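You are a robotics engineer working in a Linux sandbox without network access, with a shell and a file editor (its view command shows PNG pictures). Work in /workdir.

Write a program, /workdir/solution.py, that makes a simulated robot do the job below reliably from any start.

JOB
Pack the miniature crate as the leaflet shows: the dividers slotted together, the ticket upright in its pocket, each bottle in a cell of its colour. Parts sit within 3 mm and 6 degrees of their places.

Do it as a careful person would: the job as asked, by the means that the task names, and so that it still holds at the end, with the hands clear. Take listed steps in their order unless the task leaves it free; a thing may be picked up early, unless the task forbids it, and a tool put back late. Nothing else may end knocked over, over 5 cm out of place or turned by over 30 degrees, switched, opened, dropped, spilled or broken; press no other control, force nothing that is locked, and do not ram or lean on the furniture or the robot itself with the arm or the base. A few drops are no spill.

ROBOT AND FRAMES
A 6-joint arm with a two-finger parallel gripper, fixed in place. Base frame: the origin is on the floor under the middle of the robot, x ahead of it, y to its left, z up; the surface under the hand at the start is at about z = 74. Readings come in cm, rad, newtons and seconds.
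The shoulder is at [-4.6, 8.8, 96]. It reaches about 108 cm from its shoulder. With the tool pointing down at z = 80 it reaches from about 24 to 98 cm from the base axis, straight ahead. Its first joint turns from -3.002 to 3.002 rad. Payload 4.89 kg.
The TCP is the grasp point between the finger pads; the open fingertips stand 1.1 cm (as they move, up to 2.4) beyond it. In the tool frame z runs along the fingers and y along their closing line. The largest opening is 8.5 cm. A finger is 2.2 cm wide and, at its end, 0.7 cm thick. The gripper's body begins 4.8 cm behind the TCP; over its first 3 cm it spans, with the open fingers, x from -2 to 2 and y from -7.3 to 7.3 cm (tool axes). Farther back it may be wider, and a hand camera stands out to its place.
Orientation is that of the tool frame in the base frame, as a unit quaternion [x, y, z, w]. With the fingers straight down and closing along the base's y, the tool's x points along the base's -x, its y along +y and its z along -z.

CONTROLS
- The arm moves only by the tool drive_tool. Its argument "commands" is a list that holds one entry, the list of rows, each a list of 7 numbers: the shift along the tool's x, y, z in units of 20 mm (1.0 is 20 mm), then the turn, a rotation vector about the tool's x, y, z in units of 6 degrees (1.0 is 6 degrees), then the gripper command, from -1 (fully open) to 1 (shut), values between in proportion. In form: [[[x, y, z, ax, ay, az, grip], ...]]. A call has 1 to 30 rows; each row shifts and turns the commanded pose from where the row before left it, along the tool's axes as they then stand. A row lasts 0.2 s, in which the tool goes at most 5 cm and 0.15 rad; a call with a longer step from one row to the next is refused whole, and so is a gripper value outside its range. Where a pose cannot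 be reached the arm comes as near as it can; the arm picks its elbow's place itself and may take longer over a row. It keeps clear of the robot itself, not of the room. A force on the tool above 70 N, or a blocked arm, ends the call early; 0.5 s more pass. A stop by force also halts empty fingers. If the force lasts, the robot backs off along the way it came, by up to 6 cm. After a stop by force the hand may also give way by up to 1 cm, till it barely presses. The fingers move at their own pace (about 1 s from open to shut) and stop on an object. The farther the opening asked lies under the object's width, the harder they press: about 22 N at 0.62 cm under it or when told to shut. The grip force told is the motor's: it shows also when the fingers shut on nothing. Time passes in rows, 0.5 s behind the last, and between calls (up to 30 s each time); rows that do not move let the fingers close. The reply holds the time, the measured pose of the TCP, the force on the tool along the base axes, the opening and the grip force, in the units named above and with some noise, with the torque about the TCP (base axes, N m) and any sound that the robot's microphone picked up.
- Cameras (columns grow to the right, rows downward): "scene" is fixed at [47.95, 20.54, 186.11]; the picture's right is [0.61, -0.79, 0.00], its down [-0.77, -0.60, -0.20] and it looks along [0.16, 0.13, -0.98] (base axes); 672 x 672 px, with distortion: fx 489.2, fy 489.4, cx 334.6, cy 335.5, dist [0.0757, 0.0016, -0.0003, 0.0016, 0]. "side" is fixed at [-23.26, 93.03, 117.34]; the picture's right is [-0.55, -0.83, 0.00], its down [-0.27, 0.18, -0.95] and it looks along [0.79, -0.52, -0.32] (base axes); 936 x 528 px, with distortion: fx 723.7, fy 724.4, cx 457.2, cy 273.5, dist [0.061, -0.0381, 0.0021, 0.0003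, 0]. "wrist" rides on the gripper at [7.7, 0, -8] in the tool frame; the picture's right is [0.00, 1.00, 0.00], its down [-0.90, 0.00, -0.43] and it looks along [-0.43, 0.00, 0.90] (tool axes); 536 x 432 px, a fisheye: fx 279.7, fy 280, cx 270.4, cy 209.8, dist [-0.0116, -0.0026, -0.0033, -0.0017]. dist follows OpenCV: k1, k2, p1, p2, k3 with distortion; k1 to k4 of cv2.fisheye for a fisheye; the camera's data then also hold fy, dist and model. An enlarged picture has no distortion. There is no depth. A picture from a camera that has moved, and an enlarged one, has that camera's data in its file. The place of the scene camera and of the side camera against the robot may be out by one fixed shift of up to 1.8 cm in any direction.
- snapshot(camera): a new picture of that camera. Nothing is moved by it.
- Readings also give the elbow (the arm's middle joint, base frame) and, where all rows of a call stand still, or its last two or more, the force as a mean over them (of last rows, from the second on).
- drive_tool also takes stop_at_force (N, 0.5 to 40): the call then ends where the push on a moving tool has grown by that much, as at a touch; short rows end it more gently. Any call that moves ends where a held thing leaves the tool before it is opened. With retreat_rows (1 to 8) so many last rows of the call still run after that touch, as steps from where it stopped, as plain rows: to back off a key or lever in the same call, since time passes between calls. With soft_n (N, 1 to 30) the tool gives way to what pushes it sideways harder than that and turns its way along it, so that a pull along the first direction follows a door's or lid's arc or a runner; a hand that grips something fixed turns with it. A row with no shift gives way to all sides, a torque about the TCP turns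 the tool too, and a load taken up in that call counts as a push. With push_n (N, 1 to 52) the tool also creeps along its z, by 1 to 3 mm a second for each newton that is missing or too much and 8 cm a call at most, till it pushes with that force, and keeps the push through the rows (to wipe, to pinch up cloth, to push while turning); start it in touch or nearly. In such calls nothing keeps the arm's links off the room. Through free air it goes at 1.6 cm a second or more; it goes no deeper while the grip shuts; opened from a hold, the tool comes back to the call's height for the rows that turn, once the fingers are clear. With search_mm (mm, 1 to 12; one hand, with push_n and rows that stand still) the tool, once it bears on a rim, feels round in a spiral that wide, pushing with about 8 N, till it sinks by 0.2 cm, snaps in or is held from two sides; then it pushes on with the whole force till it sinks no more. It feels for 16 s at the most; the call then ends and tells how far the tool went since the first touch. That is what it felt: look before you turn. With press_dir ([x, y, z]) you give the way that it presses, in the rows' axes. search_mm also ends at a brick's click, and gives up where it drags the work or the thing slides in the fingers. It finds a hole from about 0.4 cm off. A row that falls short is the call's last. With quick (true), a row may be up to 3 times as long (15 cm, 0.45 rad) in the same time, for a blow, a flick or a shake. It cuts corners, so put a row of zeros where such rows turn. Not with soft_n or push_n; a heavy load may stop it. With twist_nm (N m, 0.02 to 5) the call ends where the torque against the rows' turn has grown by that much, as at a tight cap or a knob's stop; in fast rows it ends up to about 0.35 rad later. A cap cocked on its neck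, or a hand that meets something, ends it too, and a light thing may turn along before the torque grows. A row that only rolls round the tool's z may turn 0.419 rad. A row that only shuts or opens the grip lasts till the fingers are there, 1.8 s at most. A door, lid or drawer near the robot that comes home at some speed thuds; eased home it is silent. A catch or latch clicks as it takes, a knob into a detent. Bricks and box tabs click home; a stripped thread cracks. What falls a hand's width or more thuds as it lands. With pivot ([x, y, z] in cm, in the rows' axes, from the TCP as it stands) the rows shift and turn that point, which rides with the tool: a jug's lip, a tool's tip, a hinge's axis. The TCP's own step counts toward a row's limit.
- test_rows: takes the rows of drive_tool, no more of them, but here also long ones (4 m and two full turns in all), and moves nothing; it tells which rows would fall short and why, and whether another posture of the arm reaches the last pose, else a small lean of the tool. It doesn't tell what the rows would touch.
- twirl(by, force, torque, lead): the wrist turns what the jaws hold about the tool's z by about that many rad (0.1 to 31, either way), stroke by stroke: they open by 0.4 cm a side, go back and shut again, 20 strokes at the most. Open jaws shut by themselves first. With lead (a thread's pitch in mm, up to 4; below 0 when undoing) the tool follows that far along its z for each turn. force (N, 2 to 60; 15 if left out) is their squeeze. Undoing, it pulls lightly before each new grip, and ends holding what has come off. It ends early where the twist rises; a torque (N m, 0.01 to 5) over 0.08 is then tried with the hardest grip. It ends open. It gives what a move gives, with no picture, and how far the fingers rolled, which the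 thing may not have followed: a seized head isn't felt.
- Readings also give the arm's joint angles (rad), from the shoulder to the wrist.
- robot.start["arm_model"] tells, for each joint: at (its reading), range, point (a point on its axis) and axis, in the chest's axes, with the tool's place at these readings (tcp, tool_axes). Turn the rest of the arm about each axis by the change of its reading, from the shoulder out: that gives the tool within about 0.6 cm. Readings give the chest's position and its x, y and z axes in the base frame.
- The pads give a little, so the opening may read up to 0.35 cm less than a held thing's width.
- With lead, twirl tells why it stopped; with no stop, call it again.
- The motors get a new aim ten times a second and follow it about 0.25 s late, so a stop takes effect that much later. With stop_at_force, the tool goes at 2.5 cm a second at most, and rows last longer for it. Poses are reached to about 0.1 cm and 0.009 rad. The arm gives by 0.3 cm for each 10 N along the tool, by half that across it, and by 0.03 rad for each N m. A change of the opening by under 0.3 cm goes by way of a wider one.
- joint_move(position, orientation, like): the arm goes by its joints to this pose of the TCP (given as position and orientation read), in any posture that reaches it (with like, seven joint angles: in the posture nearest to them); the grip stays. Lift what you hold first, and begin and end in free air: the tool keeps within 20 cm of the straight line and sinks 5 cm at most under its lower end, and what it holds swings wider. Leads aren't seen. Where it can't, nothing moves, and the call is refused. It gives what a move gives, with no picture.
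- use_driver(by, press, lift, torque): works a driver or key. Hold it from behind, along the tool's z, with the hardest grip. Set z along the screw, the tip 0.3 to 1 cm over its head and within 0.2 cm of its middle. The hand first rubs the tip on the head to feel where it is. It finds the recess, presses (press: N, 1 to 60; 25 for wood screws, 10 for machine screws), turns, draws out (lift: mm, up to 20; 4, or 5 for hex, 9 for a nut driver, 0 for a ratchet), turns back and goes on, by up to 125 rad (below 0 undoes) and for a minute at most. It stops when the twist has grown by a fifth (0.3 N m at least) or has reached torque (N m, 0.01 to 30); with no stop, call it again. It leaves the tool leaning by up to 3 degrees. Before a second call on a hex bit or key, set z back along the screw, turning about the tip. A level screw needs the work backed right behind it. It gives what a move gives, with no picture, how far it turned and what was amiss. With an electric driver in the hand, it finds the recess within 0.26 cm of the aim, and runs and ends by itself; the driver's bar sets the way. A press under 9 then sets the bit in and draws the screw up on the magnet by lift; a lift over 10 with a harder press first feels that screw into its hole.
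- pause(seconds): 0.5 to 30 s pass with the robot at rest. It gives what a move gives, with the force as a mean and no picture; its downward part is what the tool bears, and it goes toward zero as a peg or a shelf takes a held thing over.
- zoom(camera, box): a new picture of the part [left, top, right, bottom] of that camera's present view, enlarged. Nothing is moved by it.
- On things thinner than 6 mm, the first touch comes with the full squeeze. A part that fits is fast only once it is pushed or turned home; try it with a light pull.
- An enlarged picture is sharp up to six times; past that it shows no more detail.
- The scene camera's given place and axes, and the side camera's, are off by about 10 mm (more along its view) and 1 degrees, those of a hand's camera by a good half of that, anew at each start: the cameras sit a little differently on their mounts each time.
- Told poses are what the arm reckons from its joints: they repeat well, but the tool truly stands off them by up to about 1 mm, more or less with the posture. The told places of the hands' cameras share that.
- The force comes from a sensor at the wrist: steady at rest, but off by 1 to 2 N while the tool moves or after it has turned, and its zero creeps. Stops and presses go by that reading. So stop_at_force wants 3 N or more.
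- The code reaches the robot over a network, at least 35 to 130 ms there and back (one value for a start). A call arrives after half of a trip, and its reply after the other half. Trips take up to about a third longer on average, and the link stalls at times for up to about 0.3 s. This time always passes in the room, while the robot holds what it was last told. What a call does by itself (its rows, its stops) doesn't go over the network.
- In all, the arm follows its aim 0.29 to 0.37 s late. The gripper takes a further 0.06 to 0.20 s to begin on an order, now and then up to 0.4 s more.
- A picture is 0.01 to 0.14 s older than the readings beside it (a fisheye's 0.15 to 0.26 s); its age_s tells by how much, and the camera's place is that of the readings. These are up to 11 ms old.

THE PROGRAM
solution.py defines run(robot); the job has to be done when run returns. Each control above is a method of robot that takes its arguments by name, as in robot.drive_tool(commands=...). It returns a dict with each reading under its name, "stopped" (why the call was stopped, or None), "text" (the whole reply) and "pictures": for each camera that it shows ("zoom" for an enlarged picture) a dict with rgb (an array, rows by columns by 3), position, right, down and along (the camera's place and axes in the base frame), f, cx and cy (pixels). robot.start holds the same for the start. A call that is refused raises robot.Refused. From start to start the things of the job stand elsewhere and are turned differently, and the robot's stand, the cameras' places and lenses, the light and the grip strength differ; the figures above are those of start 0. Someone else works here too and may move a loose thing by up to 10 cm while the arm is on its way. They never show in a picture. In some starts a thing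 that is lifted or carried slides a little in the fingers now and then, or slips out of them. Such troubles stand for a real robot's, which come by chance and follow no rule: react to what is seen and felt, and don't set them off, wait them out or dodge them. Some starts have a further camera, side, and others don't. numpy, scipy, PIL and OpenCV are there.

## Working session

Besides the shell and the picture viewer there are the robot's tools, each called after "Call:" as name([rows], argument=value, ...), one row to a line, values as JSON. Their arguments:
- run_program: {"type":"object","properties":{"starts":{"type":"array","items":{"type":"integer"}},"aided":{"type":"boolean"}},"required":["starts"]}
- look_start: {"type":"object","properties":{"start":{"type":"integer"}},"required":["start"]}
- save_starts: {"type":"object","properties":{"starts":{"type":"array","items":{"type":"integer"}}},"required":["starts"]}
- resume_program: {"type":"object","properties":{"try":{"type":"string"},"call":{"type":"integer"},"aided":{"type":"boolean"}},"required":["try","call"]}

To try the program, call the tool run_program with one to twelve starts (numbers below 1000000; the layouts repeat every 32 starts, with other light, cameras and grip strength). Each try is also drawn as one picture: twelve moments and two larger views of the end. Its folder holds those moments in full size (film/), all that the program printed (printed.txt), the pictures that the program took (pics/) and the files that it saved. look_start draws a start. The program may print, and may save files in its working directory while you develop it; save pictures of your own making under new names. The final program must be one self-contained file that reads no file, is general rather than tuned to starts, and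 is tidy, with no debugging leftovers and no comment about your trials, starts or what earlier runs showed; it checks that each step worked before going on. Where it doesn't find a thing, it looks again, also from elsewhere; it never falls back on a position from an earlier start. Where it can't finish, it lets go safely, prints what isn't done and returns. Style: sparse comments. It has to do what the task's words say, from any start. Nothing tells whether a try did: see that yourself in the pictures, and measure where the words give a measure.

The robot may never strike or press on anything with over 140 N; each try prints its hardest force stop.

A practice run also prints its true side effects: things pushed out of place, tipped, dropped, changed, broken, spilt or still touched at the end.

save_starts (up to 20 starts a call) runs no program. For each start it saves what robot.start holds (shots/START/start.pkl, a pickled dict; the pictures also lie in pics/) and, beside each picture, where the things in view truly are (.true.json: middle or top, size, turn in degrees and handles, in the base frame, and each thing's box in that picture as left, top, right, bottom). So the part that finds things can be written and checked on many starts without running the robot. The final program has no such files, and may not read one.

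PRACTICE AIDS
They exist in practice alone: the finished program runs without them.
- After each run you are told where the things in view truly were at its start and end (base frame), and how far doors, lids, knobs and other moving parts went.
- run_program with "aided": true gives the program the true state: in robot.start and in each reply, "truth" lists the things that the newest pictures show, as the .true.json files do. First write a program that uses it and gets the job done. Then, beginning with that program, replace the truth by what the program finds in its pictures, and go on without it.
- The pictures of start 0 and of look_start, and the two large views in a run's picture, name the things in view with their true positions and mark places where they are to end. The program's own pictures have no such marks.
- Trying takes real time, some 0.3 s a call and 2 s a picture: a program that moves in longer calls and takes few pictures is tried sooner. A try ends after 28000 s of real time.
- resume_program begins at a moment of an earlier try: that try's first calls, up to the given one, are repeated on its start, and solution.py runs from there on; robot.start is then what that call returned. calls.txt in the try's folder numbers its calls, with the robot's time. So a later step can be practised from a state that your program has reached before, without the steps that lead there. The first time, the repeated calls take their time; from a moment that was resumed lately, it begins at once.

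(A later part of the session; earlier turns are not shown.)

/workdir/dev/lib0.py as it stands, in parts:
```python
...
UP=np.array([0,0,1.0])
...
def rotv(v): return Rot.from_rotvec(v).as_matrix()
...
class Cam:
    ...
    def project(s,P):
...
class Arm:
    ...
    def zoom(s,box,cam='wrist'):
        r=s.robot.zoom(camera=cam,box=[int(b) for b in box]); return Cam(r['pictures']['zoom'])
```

```bash
cd /workdir; head -33 runs/004_start0/printed.txt | cut -c1-170; python3 -c "
import cv2,numpy as np,glob
f=sorted(glob.glob('runs/004_start0/pics/*zoom.png'))
ims=[cv2.imread(x) for x in f]
print([i.shape for i in ims],f)
g=lambda i:(255*np.clip(i/120.,0,1)**0.8).astype('uint8')
ims=[g(cv2.resize(i,(536,536))) for i in ims]
cv2.imwrite('v/a.png',np.vstack([np.hstack([ims[0],ims[1],ims[6]]),np.hstack(ims[3:6])]))
"
```

```text
go [ 50  50 100] err [ 0.04 -0.03 -0.02] [-0.0048 -0.0041  0.0014] F [-0.8, 1.5, 0.1] T [-0.2, -0.16, -0.06] w 8.51 0.1 t 2.5 None []
[0, 0, 0, 0, 0, 0] 1 [50.02, 49.97, 99.98] [-0.381, 0.925, 0.003, 0.001] [0.644, 0.421, 0.0, 1.424, 1.848, 1.566, -0.138] [-0.5, 1.5, 0.0] 3.4
[0, 0, 0, 0, 0, 0] 1 [50.02, 49.97, 99.98] [-0.381, 0.925, 0.003, 0.001] [0.644, 0.421, 0.0, 1.424, 1.848, 1.566, -0.138] [-0.3, 1.5, 0.2] 4.3
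[0, 0, 0, 0, 0, 0] 1 [50.02, 49.97, 99.98] [-0.381, 0.925, 0.003, 0.001] [0.644, 0.421, 0.0, 1.424, 1.848, 1.566, -0.138] [-0.1, 1.9, 0.4] 5.3
[0.01, 0, 0, 0, 0, 0] 1 [50.02, 49.97, 99.98] [-0.381, 0.925, 0.003, 0.001] [0.644, 0.421, 0.0, 1.424, 1.848, 1.566, -0.138] [-0.3, 1.7, 0.6] 6.2
[0.01, 0, 0, 0, 0, 0] 1 [50.02, 49.97, 99.98] [-0.381, 0.925, 0.003, 0.001] [0.644, 0.421, 0.0, 1.424, 1.848, 1.566, -0.138] [-0.7, 1.3, 0.3] 7.1
[0.01, 0, 0, 0, 0, 0] 1 [49.94, 49.88, 99.96] [-0.381, 0.925, 0.003, 0.001] [0.644, 0.419, 0.0, 1.428, 1.85, 1.566, -0.14] [-1.2, 1.0, -0.1] 8.0
[0.01, 0, 0, 0, 0, 0] 1 [49.94, 49.89, 99.97] [-0.381, 0.925, 0.003, 0.001] [0.644, 0.419, 0.0, 1.428, 1.85, 1.566, -0.14] [-1.1, 1.3, 0.2] 8.9
[0.01, 0, 0, 0, 0, 0] 1 [49.94, 49.89, 99.97] [-0.381, 0.925, 0.003, 0.001] [0.644, 0.419, 0.0, 1.428, 1.85, 1.566, -0.14] [-1.7, 1.5, 0.1] 9.8
[0.01, 0, 0, 0, 0, 0] 1 [49.94, 49.88, 99.97] [-0.381, 0.925, 0.003, 0.001] [0.644, 0.419, 0.0, 1.428, 1.85, 1.566, -0.14] [-1.8, 1.3, -0.2] 10.8
[0.01, 0, 0, 0, 0, 0] 1 [49.94, 49.89, 99.97] [-0.381, 0.925, 0.003, 0.001] [0.644, 0.419, 0.0, 1.428, 1.85, 1.566, -0.14] [-1.6, 1.3, -0.4] 11.7
[0.01, 0, 0, 0, 0, 0] 1 [49.86, 49.82, 99.97] [-0.381, 0.925, 0.003, 0.001] [0.644, 0.417, 0.0, 1.431, 1.852, 1.566, -0.14] [-0.9, 1.1, -0.5] 12.6
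[-0.01, 0, 0, 0, 0, 0] 1 [49.86, 49.82, 99.98] [-0.381, 0.925, 0.003, 0.001] [0.644, 0.417, 0.0, 1.431, 1.85, 1.566, -0.14] [-0.7, 1.3, -0.4] 13.5
[-0.01, 0, 0, 0, 0, 0] 1 [49.93, 49.9, 99.99] [-0.381, 0.925, 0.003, 0.001] [0.644, 0.419, 0.0, 1.428, 1.85, 1.566, -0.14] [-1.4, 1.6, 0.2] 14.4
[-0.01, 0, 0, 0, 0, 0] 1 [49.93, 49.89, 99.98] [-0.381, 0.925, 0.003, 0.001] [0.644, 0.419, 0.0, 1.428, 1.85, 1.566, -0.14] [-1.9, 1.5, 0.2] 15.4
[-0.01, 0, 0, 0, 0, 0] 1 [49.93, 49.9, 99.98] [-0.381, 0.925, 0.003, 0.001] [0.644, 0.419, 0.0, 1.428, 1.85, 1.566, -0.14] [-1.8, 1.1, 0.1] 16.3
[-0.01, 0, 0, 0, 0, 0] 1 [49.93, 49.89, 99.98] [-0.381, 0.925, 0.003, 0.001] [0.644, 0.419, 0.0, 1.428, 1.85, 1.566, -0.14] [-1.8, 1.2, 0.6] 17.2
[-0.01, 0, 0, 0, 0, 0] 1 [49.93, 49.89, 99.98] [-0.381, 0.925, 0.003, 0.001] [0.644, 0.419, 0.0, 1.428, 1.85, 1.566, -0.14] [-1.4, 1.6, 0.2] 18.1
[0, 0, 0, 0, 0, 0.02] 1 [49.93, 49.9, 99.98] [-0.381, 0.925, 0.003, 0.001] [0.644, 0.419, 0.0, 1.428, 1.85, 1.566, -0.14] [-1.8, 1.7, 0.0] 19.0
[0, 0, 0, 0, 0, 0.02] 1 [49.93, 49.89, 99.98] [-0.381, 0.925, 0.003, 0.001] [0.644, 0.419, 0.0, 1.428, 1.85, 1.566, -0.14] [-1.5, 1.4, 0.1] 19.9
[0, 0, 0, 0, 0, 0.02] 1 [49.93, 49.89, 99.98] [-0.381, 0.925, 0.003, 0.001] [0.644, 0.419, 0.0, 1.428, 1.85, 1.566, -0.14] [-1.4, 1.6, 0.0] 20.9
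[0, 0, 0, 0, 0, 0.02] 1 [50.05, 49.97, 99.98] [-0.377, 0.926, 0.003, 0.001] [0.644, 0.421, 0.0, 1.424, 1.848, 1.566, -0.129] [-1.4, 1.5, -0.3] 21.8
[0, 0, 0, 0, 0, 0.02] 1 [50.04, 49.97, 99.97] [-0.377, 0.926, 0.003, 0.001] [0.644, 0.421, 0.0, 1.424, 1.848, 1.566, -0.131] [-1.4, 1.5, -0.5] 22.7
[0, 0, 0, 0, 0, 0.02] 1 [50.04, 49.97, 99.98] [-0.377, 0.926, 0.003, 0.001] [0.644, 0.421, 0.0, 1.424, 1.848, 1.566, -0.131] [-1.0, 1.4, -0.4] 23.6
[0, 0, 0, 0, 0, 0.02] 1 [50.04, 49.97, 99.97] [-0.377, 0.926, 0.003, 0.001] [0.644, 0.421, 0.0, 1.424, 1.848, 1.566, -0.131] [-1.2, 1.5, -0.6] 24.5
[0, 0, 0, 0, 0, 0.02] 1 [50.04, 49.97, 99.97] [-0.377, 0.926, 0.003, 0.001] [0.644, 0.421, 0.0, 1.424, 1.848, 1.566, -0.129] [-1.0, 1.8, -0.4] 25.4
[0, 0, 0, 0, 0, -0.02] 1 [50.04, 49.97, 99.97] [-0.377, 0.926, 0.003, 0.001] [0.644, 0.421, 0.0, 1.424, 1.848, 1.566, -0.129] [-0.7, 1.8, -0.6] 26.4
[0, 0, 0, 0, 0, -0.02] 1 [50.04, 49.97, 99.98] [-0.377, 0.926, 0.003, 0.001] [0.644, 0.421, 0.0, 1.424, 1.848, 1.566, -0.129] [-0.7, 1.6, -0.7] 27.3
[0, 0, 0, 0, 0, -0.02] 1 [50.04, 49.97, 99.97] [-0.377, 0.926, 0.003, 0.001] [0.644, 0.421, 0.0, 1.424, 1.848, 1.566, -0.129] [-0.8, 1.7, -0.3] 28.2
[0, 0, 0, 0, 0, -0.02] 1 [50.04, 49.97, 99.97] [-0.377, 0.926, 0.003, 0.001] [0.644, 0.421, 0.0, 1.424, 1.848, 1.566, -0.129] [-0.8, 1.5, -0.1] 29.1
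[0, 0, 0, 0, 0, -0.02] 1 [50.04, 49.97, 99.97] [-0.377, 0.926, 0.003, 0.001] [0.644, 0.421, 0.0, 1.424, 1.848, 1.566, -0.131] [-1.1, 1.4, -0.6] 30.0
[0, 0, 0, 0, 0, -0.02] 1 [50.04, 49.97, 99.98] [-0.382, 0.924, 0.003, 0.001] [0.644, 0.421, 0.0, 1.424, 1.848, 1.566, -0.14] [-0.8, 1.3, -0.6] 30.9
[0, 1, 0, 0, 0, 0] 2 [47.18, 52.82, 100.0] [-0.381, 0.925, 0.002, 0.001] [0.707, 0.431, 0.0, 1.41, 1.845, 1.567, -0.077] [-0.7, 0.6, -0.1] 32.1
[(536, 536, 3), (536, 536, 3), (536, 536, 3), (536, 536, 3), (536, 536, 3), (536, 536, 3), (536, 536, 3)] ['runs/004_start0/pics/055_zoom.png', 'runs/004_start0/pics/059_zoom.png', 'runs/004_start0/pics/064_zoom.png', 'runs/004_start0/pics/068_zoom.png', 'runs/004_start0/pics/071_zoom.png', 'runs/004_start0/pics/074_zoom.png', 'runs/004_start0/pics/078_zoom.png']
```

View /workdir/v/a.png

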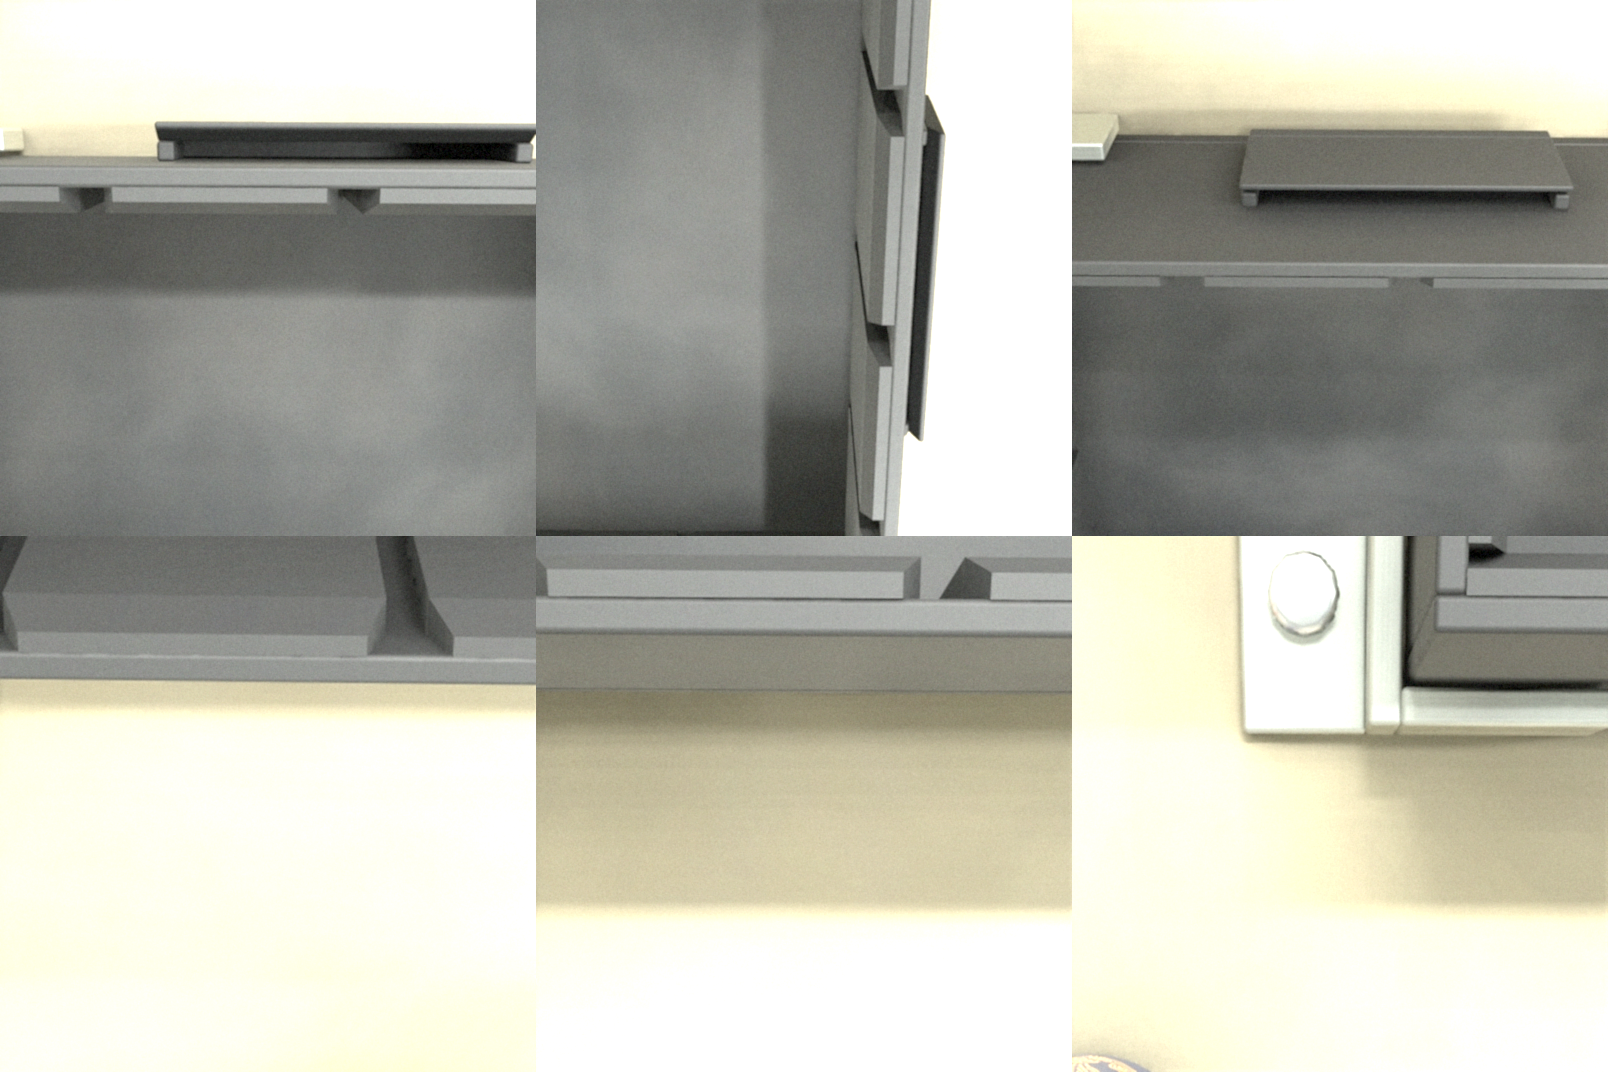

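```bash
cd /workdir/dev; cat > meas.py <<'E'
import json,glob,sys
from lib0 import *
from scipy.optimize import least_squares
def load(f):
    d=json.load(open(f.replace('.png','.json'))); d['rgb']=cv2.imread(f)[...,::-1].copy(); return Cam(d)
def fixed(c,h):
    import copy
    d=copy.copy(c); d.p=c.p+c.R@h[:3]; d.R=c.R@rotv(h[3:6]); return d
def edges(img,uv,n,reach):
    t=np.arange(-reach,reach+0.01,0.5)
    P=(uv[:,None]+t[None,:,None]*n[:,None]).astype(np.float32)
    pr=cv2.remap(img,P[...,0],P[...,1],cv2.INTER_LINEAR,borderValue=np.nan)
    g=pr[:,2:]-pr[:,:-2]; ok=np.isfinite(g).all(1); g=np.nan_to_num(g)
    i=np.clip(g.argmax(1),1,g.shape[1]-2); k=np.arange(len(g))
    a,b,c=g[k,i-1],g[k,i],g[k,i+1]
    return t[i+1]+0.5*np.clip(0.5*(a-c)/(a-2*b+c-1e-9),-1,1),b*ok
def rim(x):
    cx,cy,yaw,L,W,z=x
    s=np.linspace(-0.93,0.93,40)
    P=np.r_[np.c_[s*L/2,0*s+W/2],np.c_[s*L/2,0*s-W/2][abs(s)>0.45],np.c_[0*s+L/2,s*W/2],np.c_[0*s-L/2,s*W/2]]
    N=np.where(abs(abs(P[:,:1])-L/2)<1e-6,np.c_[np.sign(P[:,0]),0*P[:,0]],np.c_[0*P[:,0],np.sign(P[:,1])])
    R=rotv([0,0,yaw])[:,:2]
    return P@R.T+[cx,cy,z],N@R.T
if __name__=='__main__':
    cams=[load(f) for f in sorted(glob.glob('../runs/003_start0/pics/*zoom.png'))]
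    x=np.r_[np.zeros(6),56.8,52.3,np.radians(-44),17.4,12.9,80.4]
    for reach in (30,15,8,4,3,3):
        obs=[]
        for c in cams:
            d=fixed(c,x); P,N=rim(x[6:]); uv=d.project(P); T=np.cross(UP,N)
            tt=d.project(P+0.01*T)-uv; n=np.c_[tt[:,1],-tt[:,0]]; n/=np.linalg.norm(n,axis=1,keepdims=True)
            n*=np.sign(((d.project(P+0.01*N)-uv)*n).sum(1))[:,None]
            g=cv2.GaussianBlur(c.rgb.astype(np.float32).mean(2),(0,0),1.0)
            o,s=edges(g,uv,n,reach); ok=(s>8)&(((d.p-P)*N).sum(1)<-0.3)
            obs.append((uv+o[:,None]*n,n,ok))
        def res(x):
            P,N=rim(x[6:])
            return np.concatenate([((fixed(c,x).project(P)-u)*n).sum(1)[ok] for c,(u,n,ok) in zip(cams,obs)]+[x[:3]/0.5*0.3,x[3:6]/0.01*0.3])
        r=least_squares(res,x,loss='cauchy',f_scale=max(0.5,reach/6),x_scale='jac'); x=r.x
        print(reach,np.round(x,4),np.median(abs(r.fun)),len(r.fun))
    print(np.sqrt(np.diag(np.linalg.inv(r.jac.T@r.jac)))*0.3)
    np.save('x0.npy',x)
E
python3 meas.py
```

```text
30 [-5.13200e-01 -8.08000e-01  2.65290e+00 -3.60000e-03  2.20000e-02
 -2.31000e-02  5.49774e+01  5.18961e+01 -7.55600e-01  1.75367e+01
  1.33316e+01  7.77447e+01] 0.4857457114860919 695
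15 [-4.56500e-01 -7.37900e-01  2.45930e+00 -6.70000e-03  1.79000e-02
 -1.84000e-02  5.49134e+01  5.19505e+01 -7.65500e-01  1.75674e+01
  1.34826e+01  7.79718e+01] 0.2782345712295207 789
8 [-3.45100e-01 -5.77500e-01  2.19000e+00 -5.90000e-03  1.28000e-02
 -1.29000e-02  5.49002e+01  5.19709e+01 -7.73000e-01  1.75451e+01
  1.34526e+01  7.83253e+01] 0.22064517680245896 781
4 [-2.32500e-01 -2.56100e-01  1.54700e+00 -5.40000e-03  7.60000e-03
 -7.40000e-03  5.48844e+01  5.19901e+01 -7.80700e-01  1.75310e+01
  1.34287e+01  7.90741e+01] 0.16801036731121616 744
3 [-2.25700e-01 -4.50000e-02  1.06010e+00 -6.00000e-03  7.40000e-03
 -6.90000e-03  5.48786e+01  5.19931e+01 -7.81200e-01  1.75353e+01
  1.34326e+01  7.96043e+01] 0.15848752247819692 717
3 [-2.06300e-01  2.49900e-01  3.62900e-01 -7.20000e-03  6.60000e-03
 -5.80000e-03  5.48705e+01  5.19975e+01 -7.82500e-01  1.75353e+01
  1.34352e+01  8.03655e+01] 0.15490746661240715 701
[0.01991796 0.1360525  0.29638443 0.00043339 0.00100223 0.00127991
 0.00333373 0.0041136  0.00155522 0.00963458 0.00942269 0.32584075]
```

```bash
cd /workdir/dev; cat > p1_base.py <<'E'
"""Packs the miniature crate: dividers, ticket, then twelve bottles, as the leaflet shows.

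Lengths are in cm, angles in rad. A tool pose is a position and a rotation matrix in the base frame.
"""
import copy
import itertools

import cv2
import numpy as np
from scipy import ndimage
from scipy.optimize import least_squares
from scipy.spatial.transform import Rotation

TABLE = 74.0
UP = np.array([0.0, 0.0, 1.0])
TOOL_DOWN = np.diag([-1.0, 1.0, -1.0])
FULL_OPEN = 8.5
HAND_CAMERA = np.array([7.7, 0.0, -8.0])


class Trouble(Exception):
    """A step that cannot be finished."""


def rot(vector):
    return cv2.Rodrigues(np.asarray(vector, float))[0]


def turn_of(matrix):
    return Rotation.from_matrix(matrix).as_rotvec()


def wrap(angle, period=2 * np.pi):
    return (angle + period / 2) % period - period / 2


def unit(v):
    v = np.asarray(v, float)
    return v / (np.linalg.norm(v, axis=-1, keepdims=True) + 1e-12)


def heading(angle):
    return np.array([np.cos(angle), np.sin(angle), 0.0])


def bearing(v):
    return float(np.arctan2(v[1], v[0]))


def at_height(p, z):
    return np.array([p[0], p[1], z], float)


def flat_distance(a, b):
    return float(np.hypot(a[0] - b[0], a[1] - b[1]))


def tool(yaw, lean=0.0):
    """Fingers down, the hand camera looking towards yaw; a positive lean points the fingers that way too."""
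    return rot(yaw * UP) @ TOOL_DOWN @ rot([0.0, -lean, 0.0])


class Pose:
    def __init__(self, p, R=None):
        self.p = np.array(p, float)
        self.R = np.eye(3) if R is None else np.array(R, float)

    def __call__(self, points):
        return np.asarray(points, float) @ self.R.T + self.p

    def __mul__(self, other):
        return Pose(self(other.p), self.R @ other.R)

    def inverse(self):
        return Pose(-self.p @ self.R, self.R.T)

    def shifted(self, by):
        return Pose(self.p + by, self.R)

    def at(self, z):
        return Pose(at_height(self.p, z), self.R)

    def nudged(self, x):
        return self * Pose(x[:3], rot(x[3:6]))

    @property
    def yaw(self):
        return bearing(self.R[:, 0])


def standing(x, y, z, yaw):
    return Pose([x, y, z], rot(yaw * UP))


class Kinematics:
    """Closed-form joint angles of the arm, elbow up, to tell what is in reach."""

    def __init__(self, start):
        model = start["arm_model"]
        point, axis = np.array(model["point"]), np.array(model["axis"])
        chest = np.array(start["chest position"])
        self.foot = chest + point[0]
        normal = unit(axis[1])
        planar = lambda v: np.linalg.norm(v - (v @ normal) * normal)
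        self.upper, self.fore = planar(point[3] - point[1]), planar(point[4] - point[3])
        self.side = (point[6] - point[0]) @ normal
        self.knuckle = planar(point[6] - point[4])
        self.hand = np.linalg.norm(np.array(model["tcp"]) - point[6])
        self.roll_limit = min(abs(np.array(model["range"][6])))

    def solve(self, pose):
        """Returns the first joint, the wrist roll and the reach to spare."""
        z = pose.R[:, 2]
        wrist = pose.p - self.hand * z - self.foot
        swing = bearing(wrist) - np.arcsin(min(1.0, self.side / max(np.hypot(*wrist[:2]), 1e-6)))
        normal = heading(swing + np.pi / 2)
        link = unit(np.cross(normal, z))
        inner = wrist + self.knuckle * link - self.side * normal
        roll = np.arctan2(-link @ pose.R[:, 1], link @ pose.R[:, 0])
        span = np.linalg.norm(inner)
        return swing, roll, min(self.upper + self.fore - span, span - 25.0)

    def reaches(self, *poses, spare=1.0):
        for pose in poses:
            _, roll, left = self.solve(pose)
            if left < spare or abs(roll) > self.roll_limit - 0.08:
                return False
        return True

    def split(self, pose):
        """An orientation as a tilt and a yaw, the yaw unwrapped as the wrist has to turn."""
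        axis = np.cross(-UP, pose.R[:, 2])
        tilt = unit(axis) * np.arctan2(np.linalg.norm(axis), -pose.R[2, 2])
        yaw = bearing(-(rot(-tilt) @ pose.R)[:, 0])
        swing, roll, _ = self.solve(pose)
        return np.r_[tilt[:2], swing - roll + wrap(yaw - swing + roll)]


class Arm:
    """Absolute moves on top of drive_tool's relative rows."""

    def __init__(self, robot):
        self.robot = robot
        self.kin = Kinematics(robot.start)
        self.grip = -1.0
        self.note(robot.start)
        self.aim = self.pose

    def note(self, reply):
        self.reply = reply
        self.pose = Pose(reply["position"], Rotation.from_quat(reply["orientation"]).as_matrix())
        self.width = reply["width"]
        self.force = np.array(reply["wrist_force"], float)
        return reply["stopped"]

    def path(self, goals, step):
        """Poses along straight legs through the goals, easing in and out of each leg."""
        poses, last = [], self.aim
        for goal in goals:
            a, b = self.kin.split(last), self.kin.split(goal)
            length = max(np.linalg.norm(goal.p - last.p) / step, np.linalg.norm(b - a) / 0.135)
            ramp = [0.3, 0.7] if length > 2 else []
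            body = length - 2 * sum(ramp)
            count = int(max(1, np.ceil(body)))
            shares = np.array(ramp + [body / count + 1e-9] * count + ramp[::-1])
            for s in np.cumsum(shares) / shares.sum():
                c = a + s * (b - a)
                poses.append(Pose(last.p + s * (goal.p - last.p), rot([c[0], c[1], 0.0]) @ tool(c[2])))
            last = goal
        return poses

    def move(self, *goals, step=4.5, rest=0, **options):
        """Returns why the move was stopped, or None."""
        poses = self.path(goals, step)
        poses += poses[-1:] * rest
        calls = int(np.ceil(len(poses) / 30))
        for part in np.array_split(np.arange(len(poses)), calls):
            rows = []
            for i in part:
                delta = self.aim.inverse() * poses[i]
                rows.append([*map(float, np.r_[delta.p / 2, turn_of(delta.R) / np.radians(6)]), self.grip])
                self.aim = poses[i]
            stopped = self.note(self.robot.drive_tool(commands=[rows], **options))
            miss = self.aim.inverse() * self.pose
            #D
            dbg('move', np.round(self.aim.p, 2), 'miss', np.round(self.pose.p - self.aim.p, 2), np.round(turn_of(miss.R), 3), 'F', self.force, 'w', self.width, self.reply['finger_force'], 't', self.reply['clock'], stopped or '', options or '', extra(self.reply))
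            #E
            if stopped or np.linalg.norm(miss.p) > 1.5 or np.linalg.norm(turn_of(miss.R)) > 0.08:
                self.aim = self.pose
                return stopped or "fell short"
        return None

    def fingers(self, width):
        self.grip = float(np.clip(1 - 2 * width / FULL_OPEN, -1, 1))
        self.note(self.robot.drive_tool(commands=[[[0, 0, 0, 0, 0, 0, self.grip]]]))
        #D
        dbg('fingers', width, '->', self.width, self.reply['finger_force'], 'F', self.force, 't', self.reply['clock'], self.reply['stopped'] or '', extra(self.reply))
        #E
        return self.width


class View:
    """A picture with its camera."""

    def __init__(self, picture):
        self.rgb = picture["rgb"]
        axes = np.array([picture["right"], picture["down"], picture["along"]], float).T
        self.told = Pose(picture["position"], Rotation.from_matrix(axes).as_matrix())
        self.pose = self.told
        self.f = np.array([picture["f"], picture.get("fy", picture["f"])], float)
        self.c = np.array([picture["cx"], picture["cy"]], float)
        self.dist = np.array(picture.get("dist", np.zeros(5)), float)
        self.fisheye = picture.get("model") == "fisheye"

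    def corrected(self, error):
        view = copy.copy(self)
        view.pose = self.told.nudged(error)
        return view

    def project(self, points):
        q = (np.asarray(points, float) - self.pose.p) @ self.pose.R
        k = self.dist
        if self.fisheye:
            r = np.hypot(q[..., 0], q[..., 1]) + 1e-9
            t = np.arctan2(r, q[..., 2])
            t2 = t * t
            xy = q[..., :2] * (t * (1 + t2 * (k[0] + t2 * (k[1] + t2 * (k[2] + t2 * k[3])))) / r)[..., None]
        else:
            xy = q[..., :2] / np.maximum(q[..., 2:], 1e-3)
            if k.any():
                x, y = xy[..., 0], xy[..., 1]
                r2 = np.minimum(x * x + y * y, 1.5)
                gain = 1 + r2 * (k[0] + r2 * (k[1] + r2 * k[4]))
                xy = np.stack([x * gain + 2 * k[2] * x * y + k[3] * (r2 + 2 * x * x),
                               y * gain + k[2] * (r2 + 2 * y * y) + 2 * k[3] * x * y], -1)
        return xy * self.f + self.c

    def rays(self, pixels):
        pixels = np.asarray(pixels, float).reshape(-1, 1, 2)
        K = np.array([[self.f[0], 0, self.c[0]], [0, self.f[1], self.c[1]], [0, 0, 1]])
        if self.fisheye:
            xy = cv2.fisheye.undistortPoints(pixels, K, self.dist[:4])
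        else:
            xy = cv2.undistortPoints(pixels, K, self.dist)
        return unit(np.c_[xy.reshape(-1, 2), np.ones(len(pixels))] @ self.pose.R.T)

    def on_plane(self, pixels, z):
        rays = self.rays(pixels)
        return self.pose.p + rays * ((z - self.pose.p[2]) / rays[:, 2])[:, None]

    def sees(self, points, border=2):
        pixels = self.project(points)
        size = np.array(self.rgb.shape[1::-1])
        inside = ((pixels >= border) & (pixels <= size - 1 - border)).all(-1)
        if self.fisheye:
            inside &= np.linalg.norm(pixels - self.c, axis=-1) < 0.52 * size[0]
        return inside & ((np.asarray(points, float) - self.pose.p) @ self.pose.R[:, 2] > 0.5)


def sample(image, pixels):
    """Bilinear values of a float image at any array of pixels; NaN outside it."""
    flat = np.asarray(pixels, np.float32).reshape(-1, 2)
    grid = np.resize(flat, (len(flat) // 1024 + 1, 1024, 2))
    values = cv2.remap(image, grid, None, cv2.INTER_LINEAR, borderValue=(np.nan,) * 4)
    return values.reshape(-1, *image.shape[2:])[:len(flat)].reshape(np.shape(pixels)[:-1] + image.shape[2:])

#D
def dbg(*a):
    print(*a, flush=True)

def extra(reply):
    known = ('clock', 'position', 'orientation', 'wrist_', 'width', 'finger_force', 'joint', 'elbow', 'chest')
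    return ' | '.join(l for l in reply['text'].split('\n') if not l.startswith(known))
#E
E
cat > t1.py <<'E'
import pickle,sys
exec(open('p1_base.py').read())
for i in range(4):
    s=pickle.load(open(f'../shots/{i}/start.pkl','rb')); k=Kinematics(s)
    print(vars(k), k.solve(Pose(s['position'],Rotation.from_quat(s['orientation']).as_matrix())), s['joint angles'])
print(k.solve(Pose([45,48,105],tool(np.pi/4))), tool(0,0.3)[:,2], k.split(Pose([45,48,105],tool(-2.0,0.3))),k.split(Pose([45,48,105],tool(3.5,0.3))))
E
python3 t1.py
cat p1_base.py - > ../solution.py <<'E'
def run(robot):
    a=Arm(robot)
    C=standing(54.87,52.0,74,np.radians(-44.8))
    def shot(P,half):
        v=View(robot.snapshot(camera='wrist')['pictures']['wrist'])
        u=v.project(P); k=max(40,280*half/np.linalg.norm(P-v.pose.p))
        robot.zoom(camera='wrist',box=[int(max(0,u[0]-k)),int(max(0,u[1]-k)),int(min(536,u[0]+k)),int(min(432,u[1]+k))])
    def look(cam,P,yaw,lean,half):
        R=tool(yaw,lean); g=Pose(np.array(cam)-R@HAND_CAMERA,R)
        assert a.kin.reaches(g),g.p
        a.move(g.at(max(g.p[2],a.aim.p[2])),g); shot(np.array(P),half)
    y0=C.yaw+np.pi/2
    c=C([0,0,6])
    look(C([0,0,32]),c,y0,-0.4,11)
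    look(C([0,-4,24]),c,y0,0,11)
    look(C([0,0,23]),c,y0,-0.4,11)
    look(C([0,0,23]),c,y0+np.pi/2,-0.4,11)
    look(C([0,0,23]),c,y0-np.pi/2,-0.4,11)
    look(C([0,-22,22]),C([0,-4,3]),y0,0.3,11)
    look(C([0,-22,22]),C([0,-7,3]),y0,0.3,4.5)
    look(C([-22,-7,22]),C([0,-7,3]),y0-np.pi/2,0.3,4.5)
    look(C([0,-7.1,21]),C([0,-7,4]),y0,-0.3,4)
    look(C([0,-8,22]),C([0,6,3]),y0,0.1,4.5)
    look(C([0,0,22]),C([-8,0,3]),y0+np.pi/2,0,5)
    K=standing(39.8,68.6,74,np.radians(-21))
    look(K([0,0,26]),K([0,-1,5]),K.yaw,-0.4,13)
    look(K([0,0,26]),K([0,-1,5]),K.yaw+np.pi/2,-0.4,13)
    look(K([0,6,22]),K([0,6,5]),K.yaw,-0.4,10)
    look(K([0,-26,22]),K([0,-10,4]),K.yaw+np.pi/2,0.3,8)
    look(K([0,-2,24]),K([0,8,4]),K.yaw+np.pi/2,0.1,9)
    B=np.array([60.2,15.7,79])
    a.move(Pose([40,40,100],tool(0)))
    look(B+[-22,0,16],B,0,0.3,6)
    look(B+[-7.7,0,20],B+[0,0,3],0,0,5)
    a.move(Pose([40,30,95],tool(0)))
    a.fingers(0)
    a.move(Pose([40,30,77.5],tool(0)))
    a.move(Pose([40,30,75],tool(0)),step=0.2,stop_at_force=4)
    print(a.reply['text'])
    a.move(a.aim,rest=3); print(a.pose.p)
    a.move(Pose([40,30,90],tool(0)))
    a.move(Pose(C([0,6.6,16]),tool(y0)),Pose(C([0,6.6,10]),tool(y0)))
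    a.move(Pose(C([0,6.6,7.5]),tool(y0)),step=0.2,stop_at_force=4)
    print(a.reply['text'])
    a.move(a.aim,rest=3); print(a.pose.p)
    a.move(Pose(C([0,6.6,16]),tool(y0)),Pose(C([0,0,16]),tool(y0)),Pose(C([0,0,4]),tool(y0)))
    a.move(Pose(C([0,0,1.5]),tool(y0)),step=0.2,stop_at_force=4)
    a.move(a.aim,rest=3); print(a.pose.p)
    a.move(Pose(C([0,0,20]),tool(y0)))
E
```

```text
{'foot': array([ 5.99e+00, -1.00e-02,  9.60e+01]), 'upper': np.float64(42.49797799109315), 'fore': np.float64(39.20024613901277), 'side': np.float64(13.390512254996638), 'knuckle': np.float64(14.14832360881469), 'hand': np.float64(14.200017605622888), 'roll_limit': np.float64(3.05433)} (np.float64(0.880506837535866), np.float64(0.8805058555725165), np.float64(22.26279824789937)) [0.88, 0.145, 0.0, 1.621, 1.768, 1.571, 0.88]
{'foot': array([6.000e+00, 1.000e-02, 9.599e+01]), 'upper': np.float64(42.50301257343784), 'fore': np.float64(39.19726775514485), 'side': np.float64(13.399902859302193), 'knuckle': np.float64(14.13643322703268), 'hand': np.float64(14.200003521126325), 'roll_limit': np.float64(3.05433)} (np.float64(1.0216834490899753), np.float64(1.0216834490899753), np.float64(19.17370955402329)) [1.021, 0.024, 0.0, 1.709, 1.735, 1.571, 1.021]
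{'foot': array([6.000e+00, 2.000e-02, 9.599e+01]), 'upper': np.float64(42.50461089860791), 'fore': np.float64(39.20629155347061), 'side': np.float64(13.400153416678949), 'knuckle': np.float64(14.1468286627771), 'hand': np.float64(14.200007042251775), 'roll_limit': np.float64(3.05433)} (np.float64(-0.035827216089866665), np.float64(-0.03582721608986678), np.float64(14.730301759206377)) [-0.035, 0.026, 0.0, 1.862, 1.888, 1.571, -0.035]
{'foot': array([ 5.98,  0.  , 96.01]), 'upper': np.float64(42.49589826360015), 'fore': np.float64(39.20129965675587), 'side': np.float64(13.396079846108908), 'knuckle': np.float64(14.131986622211027), 'hand': np.float64(14.210003518648403), 'roll_limit': np.float64(3.05433)} (np.float64(1.2378389346391343), np.float64(1.237838934639134), np.float64(14.943390454423884)) [1.239, -0.047, 0.0, 1.841, 1.794, 1.571, 1.237]
(np.float64(0.6699418280928093), np.float64(-0.11545633530463913), np.float64(26.750955793512233)) [ 0.29552021  0.         -0.95533649] [-0.27278923  0.12484405 -2.        ] [-0.10523497  0.28093701  3.5       ]
```

```bash
cd /workdir/dev; python3 - <<'E'
for f in ('p1_base.py','../solution.py'):
    s=open(f).read()
    s=s.replace('''        self.side = (point[6] - point[0]) @ normal
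        self.knuckle = planar(point[6] - point[4])
        self.hand = np.linalg.norm(np.array(model["tcp"]) - point[6])
''','''        wrist = point[5] + axis[5] * ((point[6] - point[5]) @ axis[5])
        self.side = (wrist - point[0]) @ normal
        self.knuckle = planar(wrist - point[4])
        self.hand = np.linalg.norm(np.array(model["tcp"]) - wrist)
''')
    open(f,'w').write(s)
E
python3 t1.py | cut -c1-420
```

```text
{'foot': array([ 5.99e+00, -1.00e-02,  9.60e+01]), 'upper': np.float64(42.49797799109315), 'fore': np.float64(39.20024613901277), 'side': np.float64(13.398355535712673), 'knuckle': np.float64(10.000036374193767), 'hand': np.float64(24.208022709751727), 'roll_limit': np.float64(3.05433)} (np.float64(0.8806458062632503), np.float64(0.8806448243524887), np.float64(25.354419995536063)) [0.88, 0.145, 0.0, 1.621, 1.768, 1.
{'foot': array([6.000e+00, 1.000e-02, 9.599e+01]), 'upper': np.float64(42.50301257343784), 'fore': np.float64(39.19726775514485), 'side': np.float64(13.399380839050028), 'knuckle': np.float64(9.995164127685008), 'hand': np.float64(24.196001967934944), 'roll_limit': np.float64(3.05433)} (np.float64(1.0216939444097735), np.float64(1.0216939444097735), np.float64(27.978193460007617)) [1.021, 0.024, 0.0, 1.709, 1.735, 1.
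{'foot': array([6.000e+00, 2.000e-02, 9.599e+01]), 'upper': np.float64(42.50461089860791), 'fore': np.float64(39.20629155347061), 'side': np.float64(13.39629751986137), 'knuckle': np.float64(10.001172393607208), 'hand': np.float64(24.20600486320385), 'roll_limit': np.float64(3.05433)} (np.float64(-0.035747452504802324), np.float64(-0.035747452504802324), np.float64(23.828710224179275)) [-0.035, 0.026, 0.0, 1.862, 1.8
{'foot': array([ 5.98,  0.  , 96.01]), 'upper': np.float64(42.49589826360015), 'fore': np.float64(39.20129965675587), 'side': np.float64(13.395167845438591), 'knuckle': np.float64(9.99363385331719), 'hand': np.float64(24.20200098167762), 'roll_limit': np.float64(3.05433)} (np.float64(1.2378586482447502), np.float64(1.2378586482447504), np.float64(24.523868432229328)) [1.239, -0.047, 0.0, 1.841, 1.794, 1.571, 1.237]
(np.float64(0.6699569295991821), np.float64(-0.11544123379826632), np.float64(21.35110435110692)) [ 0.29552021  0.         -0.95533649] [-0.27278923  0.12484405 -2.        ] [-0.10523497  0.28093701  3.5       ]
```

Call:
run_program(starts=[0])

```text
start 0: the program crashed; ended at 44 s after 36 calls; force stops 0; side effects: none; picture: runs/005_start0/film.png
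truly, at the start (base frame, cm): long divider middle [41.2, 72.3, 77.6], turned -21.0 degrees; long divider middle [42.6, 76.1, 77.6], turned -21.0 degrees; short divider middle [37.0, 61.1, 77.6], turned -21.0 degrees; short divider middle [38.4, 64.8, 77.6], turned -21.0 degrees; short divider middle [39.8, 68.6, 77.6], turned -21.0 degrees; batch ticket middle [35.7, 57.4, 77.9], turned -21.0 degrees; round red miniature middle [89.4, 32.8, 78.9], turned 159.0 degrees; round blue miniature middle [73.4, 51.8, 78.9], turned -11.0 degrees; round white miniature middle [78.9, 29.4, 78.9], turned -180.0 degrees; round red miniature middle [78.5, 43.3, 78.9], turned 129.0 degrees; round blue miniature middle [55.0, 28.8, 78.9], turned 65.0 degrees; round white miniature middle [84.3, 45.5, 78.9], turned 46.0 degrees; round red miniature middle [60.2, 15.7, 78.9], turned -170.0 degrees; round blue miniature middle [80.5, 17.8, 78.9], turned -119.0 degrees; round white miniature middle [68.2, 31.3, 78.9], turned 4.0 degrees; round red miniature middle [100.3, 43.3, 78.9], turned 10.0 degrees
truly, at the end (base frame, cm): long divider middle [41.2, 72.3, 77.6], turned -21.0 degrees; long divider middle [42.6, 76.1, 77.6], turned -21.0 degrees; short divider middle [37.0, 61.1, 77.6], turned -21.0 degrees; short divider middle [38.4, 64.8, 77.6], turned -21.0 degrees; short divider middle [39.8, 68.6, 77.6], turned -21.0 degrees; batch ticket middle [35.7, 57.4, 77.9], turned -21.0 degrees; round red miniature middle [89.4, 32.8, 78.9], turned 159.0 degrees; round blue miniature middle [73.4, 51.8, 78.9], turned -11.0 degrees; round white miniature middle [78.9, 29.4, 78.9], turned -180.0 degrees; round red miniature middle [78.5, 43.3, 78.9], turned 129.0 degrees;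 round blue miniature middle [55.0, 28.8, 78.9], turned 65.0 degrees; round white miniature middle [84.3, 45.5, 78.9], turned 46.0 degrees; round red miniature middle [60.2, 15.7, 78.9], turned -170.0 degrees; round blue miniature middle [80.5, 17.8, 78.9], turned -119.0 degrees; round white miniature middle [68.2, 31.3, 78.9], turned 4.0 degrees; round red miniature middle [100.3, 43.3, 78.9], turned 10.0 degrees
move [57.67 54.82 95.63] miss [-0.96 -0.21 10.51] [-0.001 -0.017  0.025] F [-0.4  1.4  0.1] w 8.51 0.1 t 2.6   out of reach, approached as far as the arm can: row 9 (row 9: joint 3 at its end (1 is at the shoulder); short by 1.0 cm and 0.035 rad)
move [57.48 54.63 90.  ] miss [-0.04 -0.03 -0.03] [-0.     0.006  0.   ] F [-0.6  1.3 -0.1] w 8.51 0.1 t 5.7   
move [57.67 54.82 86.63] miss [-0.   -0.02  0.02] [ 0.001  0.001 -0.   ] F [-1.2  1.7  0.2] w 8.51 0.0 t 7.8   
move [52.05 54.8  86.63] miss [-0.09 -0.02  0.02] [-0.002  0.002  0.001] F [-0.7  3.   0.2] w 8.51 0.1 t 11.9   
move [57.69 49.2  86.63] miss [-0.05 -0.01 -0.01] [-0.002 -0.001  0.005] F [-0.4  0.2 -0.8] w 8.51 0.2 t 18.4   
move [46.22 43.29 90.63] miss [ 0.   -0.04  0.01] [0.003 0.003 0.004] F [-1.4  1.2  0. ] w 8.51 0.0 t 22.5   
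move [46.22 43.29 90.63] miss [ 0.01 -0.04 -0.  ] [0.003 0.003 0.004] F [-0.9  1.2  0.2] w 8.51 0.1 t 23.8   mean force: [-1.04, 1.31, -0.03]
move [41.22 55.69 90.63] miss [ 0.01 -0.03 -0.08] [-0.002 -0.001  0.003] F [ 0.1 -1.   0.2] w 8.51 0.0 t 27.9   
move [53.38 50.5  85.08] miss [ 0.02 -0.02 -0.05] [-0.001 -0.002  0.004] F [-0.7  0.6 -0.1] w 8.51 0.0 t 32.2   
move [55.19 52.33 88.81] miss [-0.03 -0.05 -0.02] [ 0.003  0.004 -0.001] F [-0.8  0.9  0. ] w 8.51 0.1 t 34.2   
move [49.41 57.43 88.  ] miss [ 0.03 -0.04 -0.14] [-0.003 -0.001 -0.   ] F [-1.2  3.  -0.1] w 8.51 0.1 t 38.1   
move [43.51 67.17 89.63] miss [ 0.02 -0.04 -0.11] [0.005 0.003 0.002] F [ 0.  -0.6 -0.7] w 8.51 0.0 t 43.9   
Traceback (most recent call last):
  File "solution.py", line 302, in run
    look(K([0,0,26]),K([0,-1,5]),K.yaw+np.pi/2,-0.4,13)
    ~~~~^^^^^^^^^^^^^^^^^^^^^^^^^^^^^^^^^^^^^^^^^^^^^^^
  File "solution.py", line 285, in look
    assert a.kin.reaches(g),g.p
           ~~~~~~~~~~~~~^^^
AssertionError: [41.22516587 72.31268403 89.63299081]
```

```bash
cd /workdir; python3 - <<'E'
s=open('solution.py').read()
a=s.index("    look(C([0,0,32])"); b=s.index("    K=standing(39.8")
s=s[:a]+s[b:]
s=s.replace("look(K([0,0,26]),K([0,-1,5]),K.yaw+np.pi/2,-0.4,13)","look(K([0,-7,26]),K([0,-1,5]),K.yaw+np.pi/2,0,13)")
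s=s.replace("look(K([0,0,26]),K([0,-1,5]),K.yaw,-0.4,13)","look(K([-4,0,28]),K([0,-1,5]),K.yaw,-0.1,13)")
s=s.replace("look(K([0,6,22]),K([0,6,5]),K.yaw,-0.4,10)","look(K([-5,6,23]),K([0,6,5]),K.yaw,0,10)")
open('solution.py','w').write(s)
E
```

```text
(no output)
```

Call:
run_program(starts=[0])

```text
start 0: the program ran to its end; ended at 56 s after 35 calls; force stops 0; side effects: none; picture: runs/006_start0/film.png
truly, at the start (base frame, cm): long divider middle [41.2, 72.3, 77.6], turned -21.0 degrees; long divider middle [42.6, 76.1, 77.6], turned -21.0 degrees; short divider middle [37.0, 61.1, 77.6], turned -21.0 degrees; short divider middle [38.4, 64.8, 77.6], turned -21.0 degrees; short divider middle [39.8, 68.6, 77.6], turned -21.0 degrees; batch ticket middle [35.7, 57.4, 77.9], turned -21.0 degrees; round red miniature middle [89.4, 32.8, 78.9], turned 159.0 degrees; round blue miniature middle [73.4, 51.8, 78.9], turned -11.0 degrees; round white miniature middle [78.9, 29.4, 78.9], turned -180.0 degrees; round red miniature middle [78.5, 43.3, 78.9], turned 129.0 degrees; round blue miniature middle [55.0, 28.8, 78.9], turned 65.0 degrees; round white miniature middle [84.3, 45.5, 78.9], turned 46.0 degrees; round red miniature middle [60.2, 15.7, 78.9], turned -170.0 degrees; round blue miniature middle [80.5, 17.8, 78.9], turned -119.0 degrees; round white miniature middle [68.2, 31.3, 78.9], turned 4.0 degrees; round red miniature middle [100.3, 43.3, 78.9], turned 10.0 degrees
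truly, at the end (base frame, cm): long divider middle [41.2, 72.3, 77.6], turned -21.0 degrees; long divider middle [42.6, 76.1, 77.6], turned -21.0 degrees; short divider middle [37.0, 61.1, 77.6], turned -21.0 degrees; short divider middle [38.4, 64.8, 77.6], turned -21.0 degrees; short divider middle [39.8, 68.6, 77.6], turned -21.0 degrees; batch ticket middle [35.7, 57.4, 77.9], turned -21.0 degrees; round red miniature middle [89.4, 32.8, 78.9], turned 159.0 degrees; round blue miniature middle [73.4, 51.8, 78.9], turned -11.0 degrees; round white miniature middle [78.9, 29.4, 78.9], turned -180.0 degrees; round red miniature middle [78.5, 43.3, 78.9], turned 129.0 degrees; round blue miniature middle [55.0, 28.8, 78.9], turned 65.0 degrees; round white miniature middle [84.3, 45.5, 78.9], turned 46.0 degrees; round red miniature middle [60.2, 15.7, 78.9], turned -170.0 degrees; round blue miniature middle [80.5, 17.8, 78.9], turned -119.0 degrees; round white miniature middle [68.2, 31.3, 78.9], turned 4.0 degrees; round red miniature middle [100.3, 43.3, 78.9], turned 10.0 degrees
.0, 1.0, 0.0], [0.0, 0.0, 1.0]]
stopped in row 9: the force on the tool changed by as much as was asked; the commanded pose now lies on the row's line, as far along as the tool got
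move [40.02 29.93 76.39] miss [0. 0. 0.] [ 0. -0.  0.] F [0.2 0.  0.8] w 0.0 17.6 t 36.5   mean force: [0.43, 0.12, 0.9]
[40.02 29.93 76.39]
move [40. 30. 90.] miss [0.01 0.02 0.03] [ 0.002  0.    -0.004] F [-0.1 -0.1  0.1] w 0.0 17.6 t 38.6   
move [59.52 56.68 84.  ] miss [-0.15  0.1   0.05] [ 0.001 -0.002 -0.001] F [0.  1.2 0.1] w 0.0 17.8 t 41.7   
move [59.52 56.68 81.5 ] miss [-0.1   0.14  0.27] [-0.    -0.004 -0.001] F [-0.3  0.1  0.1] w 0.0 11.8 t 46.0 stopped in row 15: the force on the tool changed by as much as was asked; the commanded pose now lies on the row's line, as far along as the tool got {'stop_at_force': 4} stopped in row 15: the force on the tool changed by as much as was asked; the commanded pose now lies on the row's line, as far along as the tool got
clock: 46.0
position: [59.42, 56.82, 81.77]
orientation: [-0.385, 0.923, 0.001, 0.002]
wrist_force: [-0.3, 0.1, 0.1]
wrist_torque: [-0.01, -0.04, 0.0]
width: 0.0
finger_force: 11.8
joint angles: [0.642, 0.852, 0.0, 1.199, 2.054, 1.569, -0.148]
elbow: [31.21, 19.69, 124.01]
joints allow a turn about the tool's z of: [3.142, -2.793]
chest position: [-0.01, -0.01, 96.0]
chest axes: [[1.0, 0.0, 0.0], [0.0, 1.0, 0.0], [0.0, 0.0, 1.0]]
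stopped in row 15: the force on the tool changed by as much as was asked; the commanded pose now lies on the row's line, as far along as the tool got
move [59.42 56.82 81.77] miss [0. 0. 0.] [-0. -0. -0.] F [-0.1  0.3 -0.2] w 0.0 18.1 t 47.5   mean force: [-0.15, -0.06, -0.03]
[59.42 56.82 81.77]
move [54.87 52.   78.  ] miss [ 0.01 -0.05  0.08] [-0.002  0.006 -0.001] F [0.1 0.6 0.3] w 0.0 18.7 t 50.0   
move [54.87 52.   75.5 ] miss [ 0.02 -0.04  1.28] [-0.002  0.006 -0.001] F [ 0.6 -0.1 -0.5] w 0.0 17.7 t 52.8 stopped in row 11: the force on the tool changed by as much as was asked; the commanded pose now lies on the row's line, as far along as the tool got {'stop_at_force': 4} stopped in row 11: the force on the tool changed by as much as was asked; the commanded pose now lies on the row's line, as far along as the tool got
move [54.89 51.96 76.78] miss [0. 0. 0.] [-0.  0.  0.] F [ 0.1 -0.2 -0.7] w 0.0 18.1 t 54.3   mean force: [0.39, -0.34, -0.39]
[54.89 51.96 76.78]
move [54.87 52.   94.  ] miss [-0.03 -0.06 -0.05] [-0.001  0.002 -0.001] F [ 1.   0.2 -1.4] w 0.0 17.8 t 56.2
```

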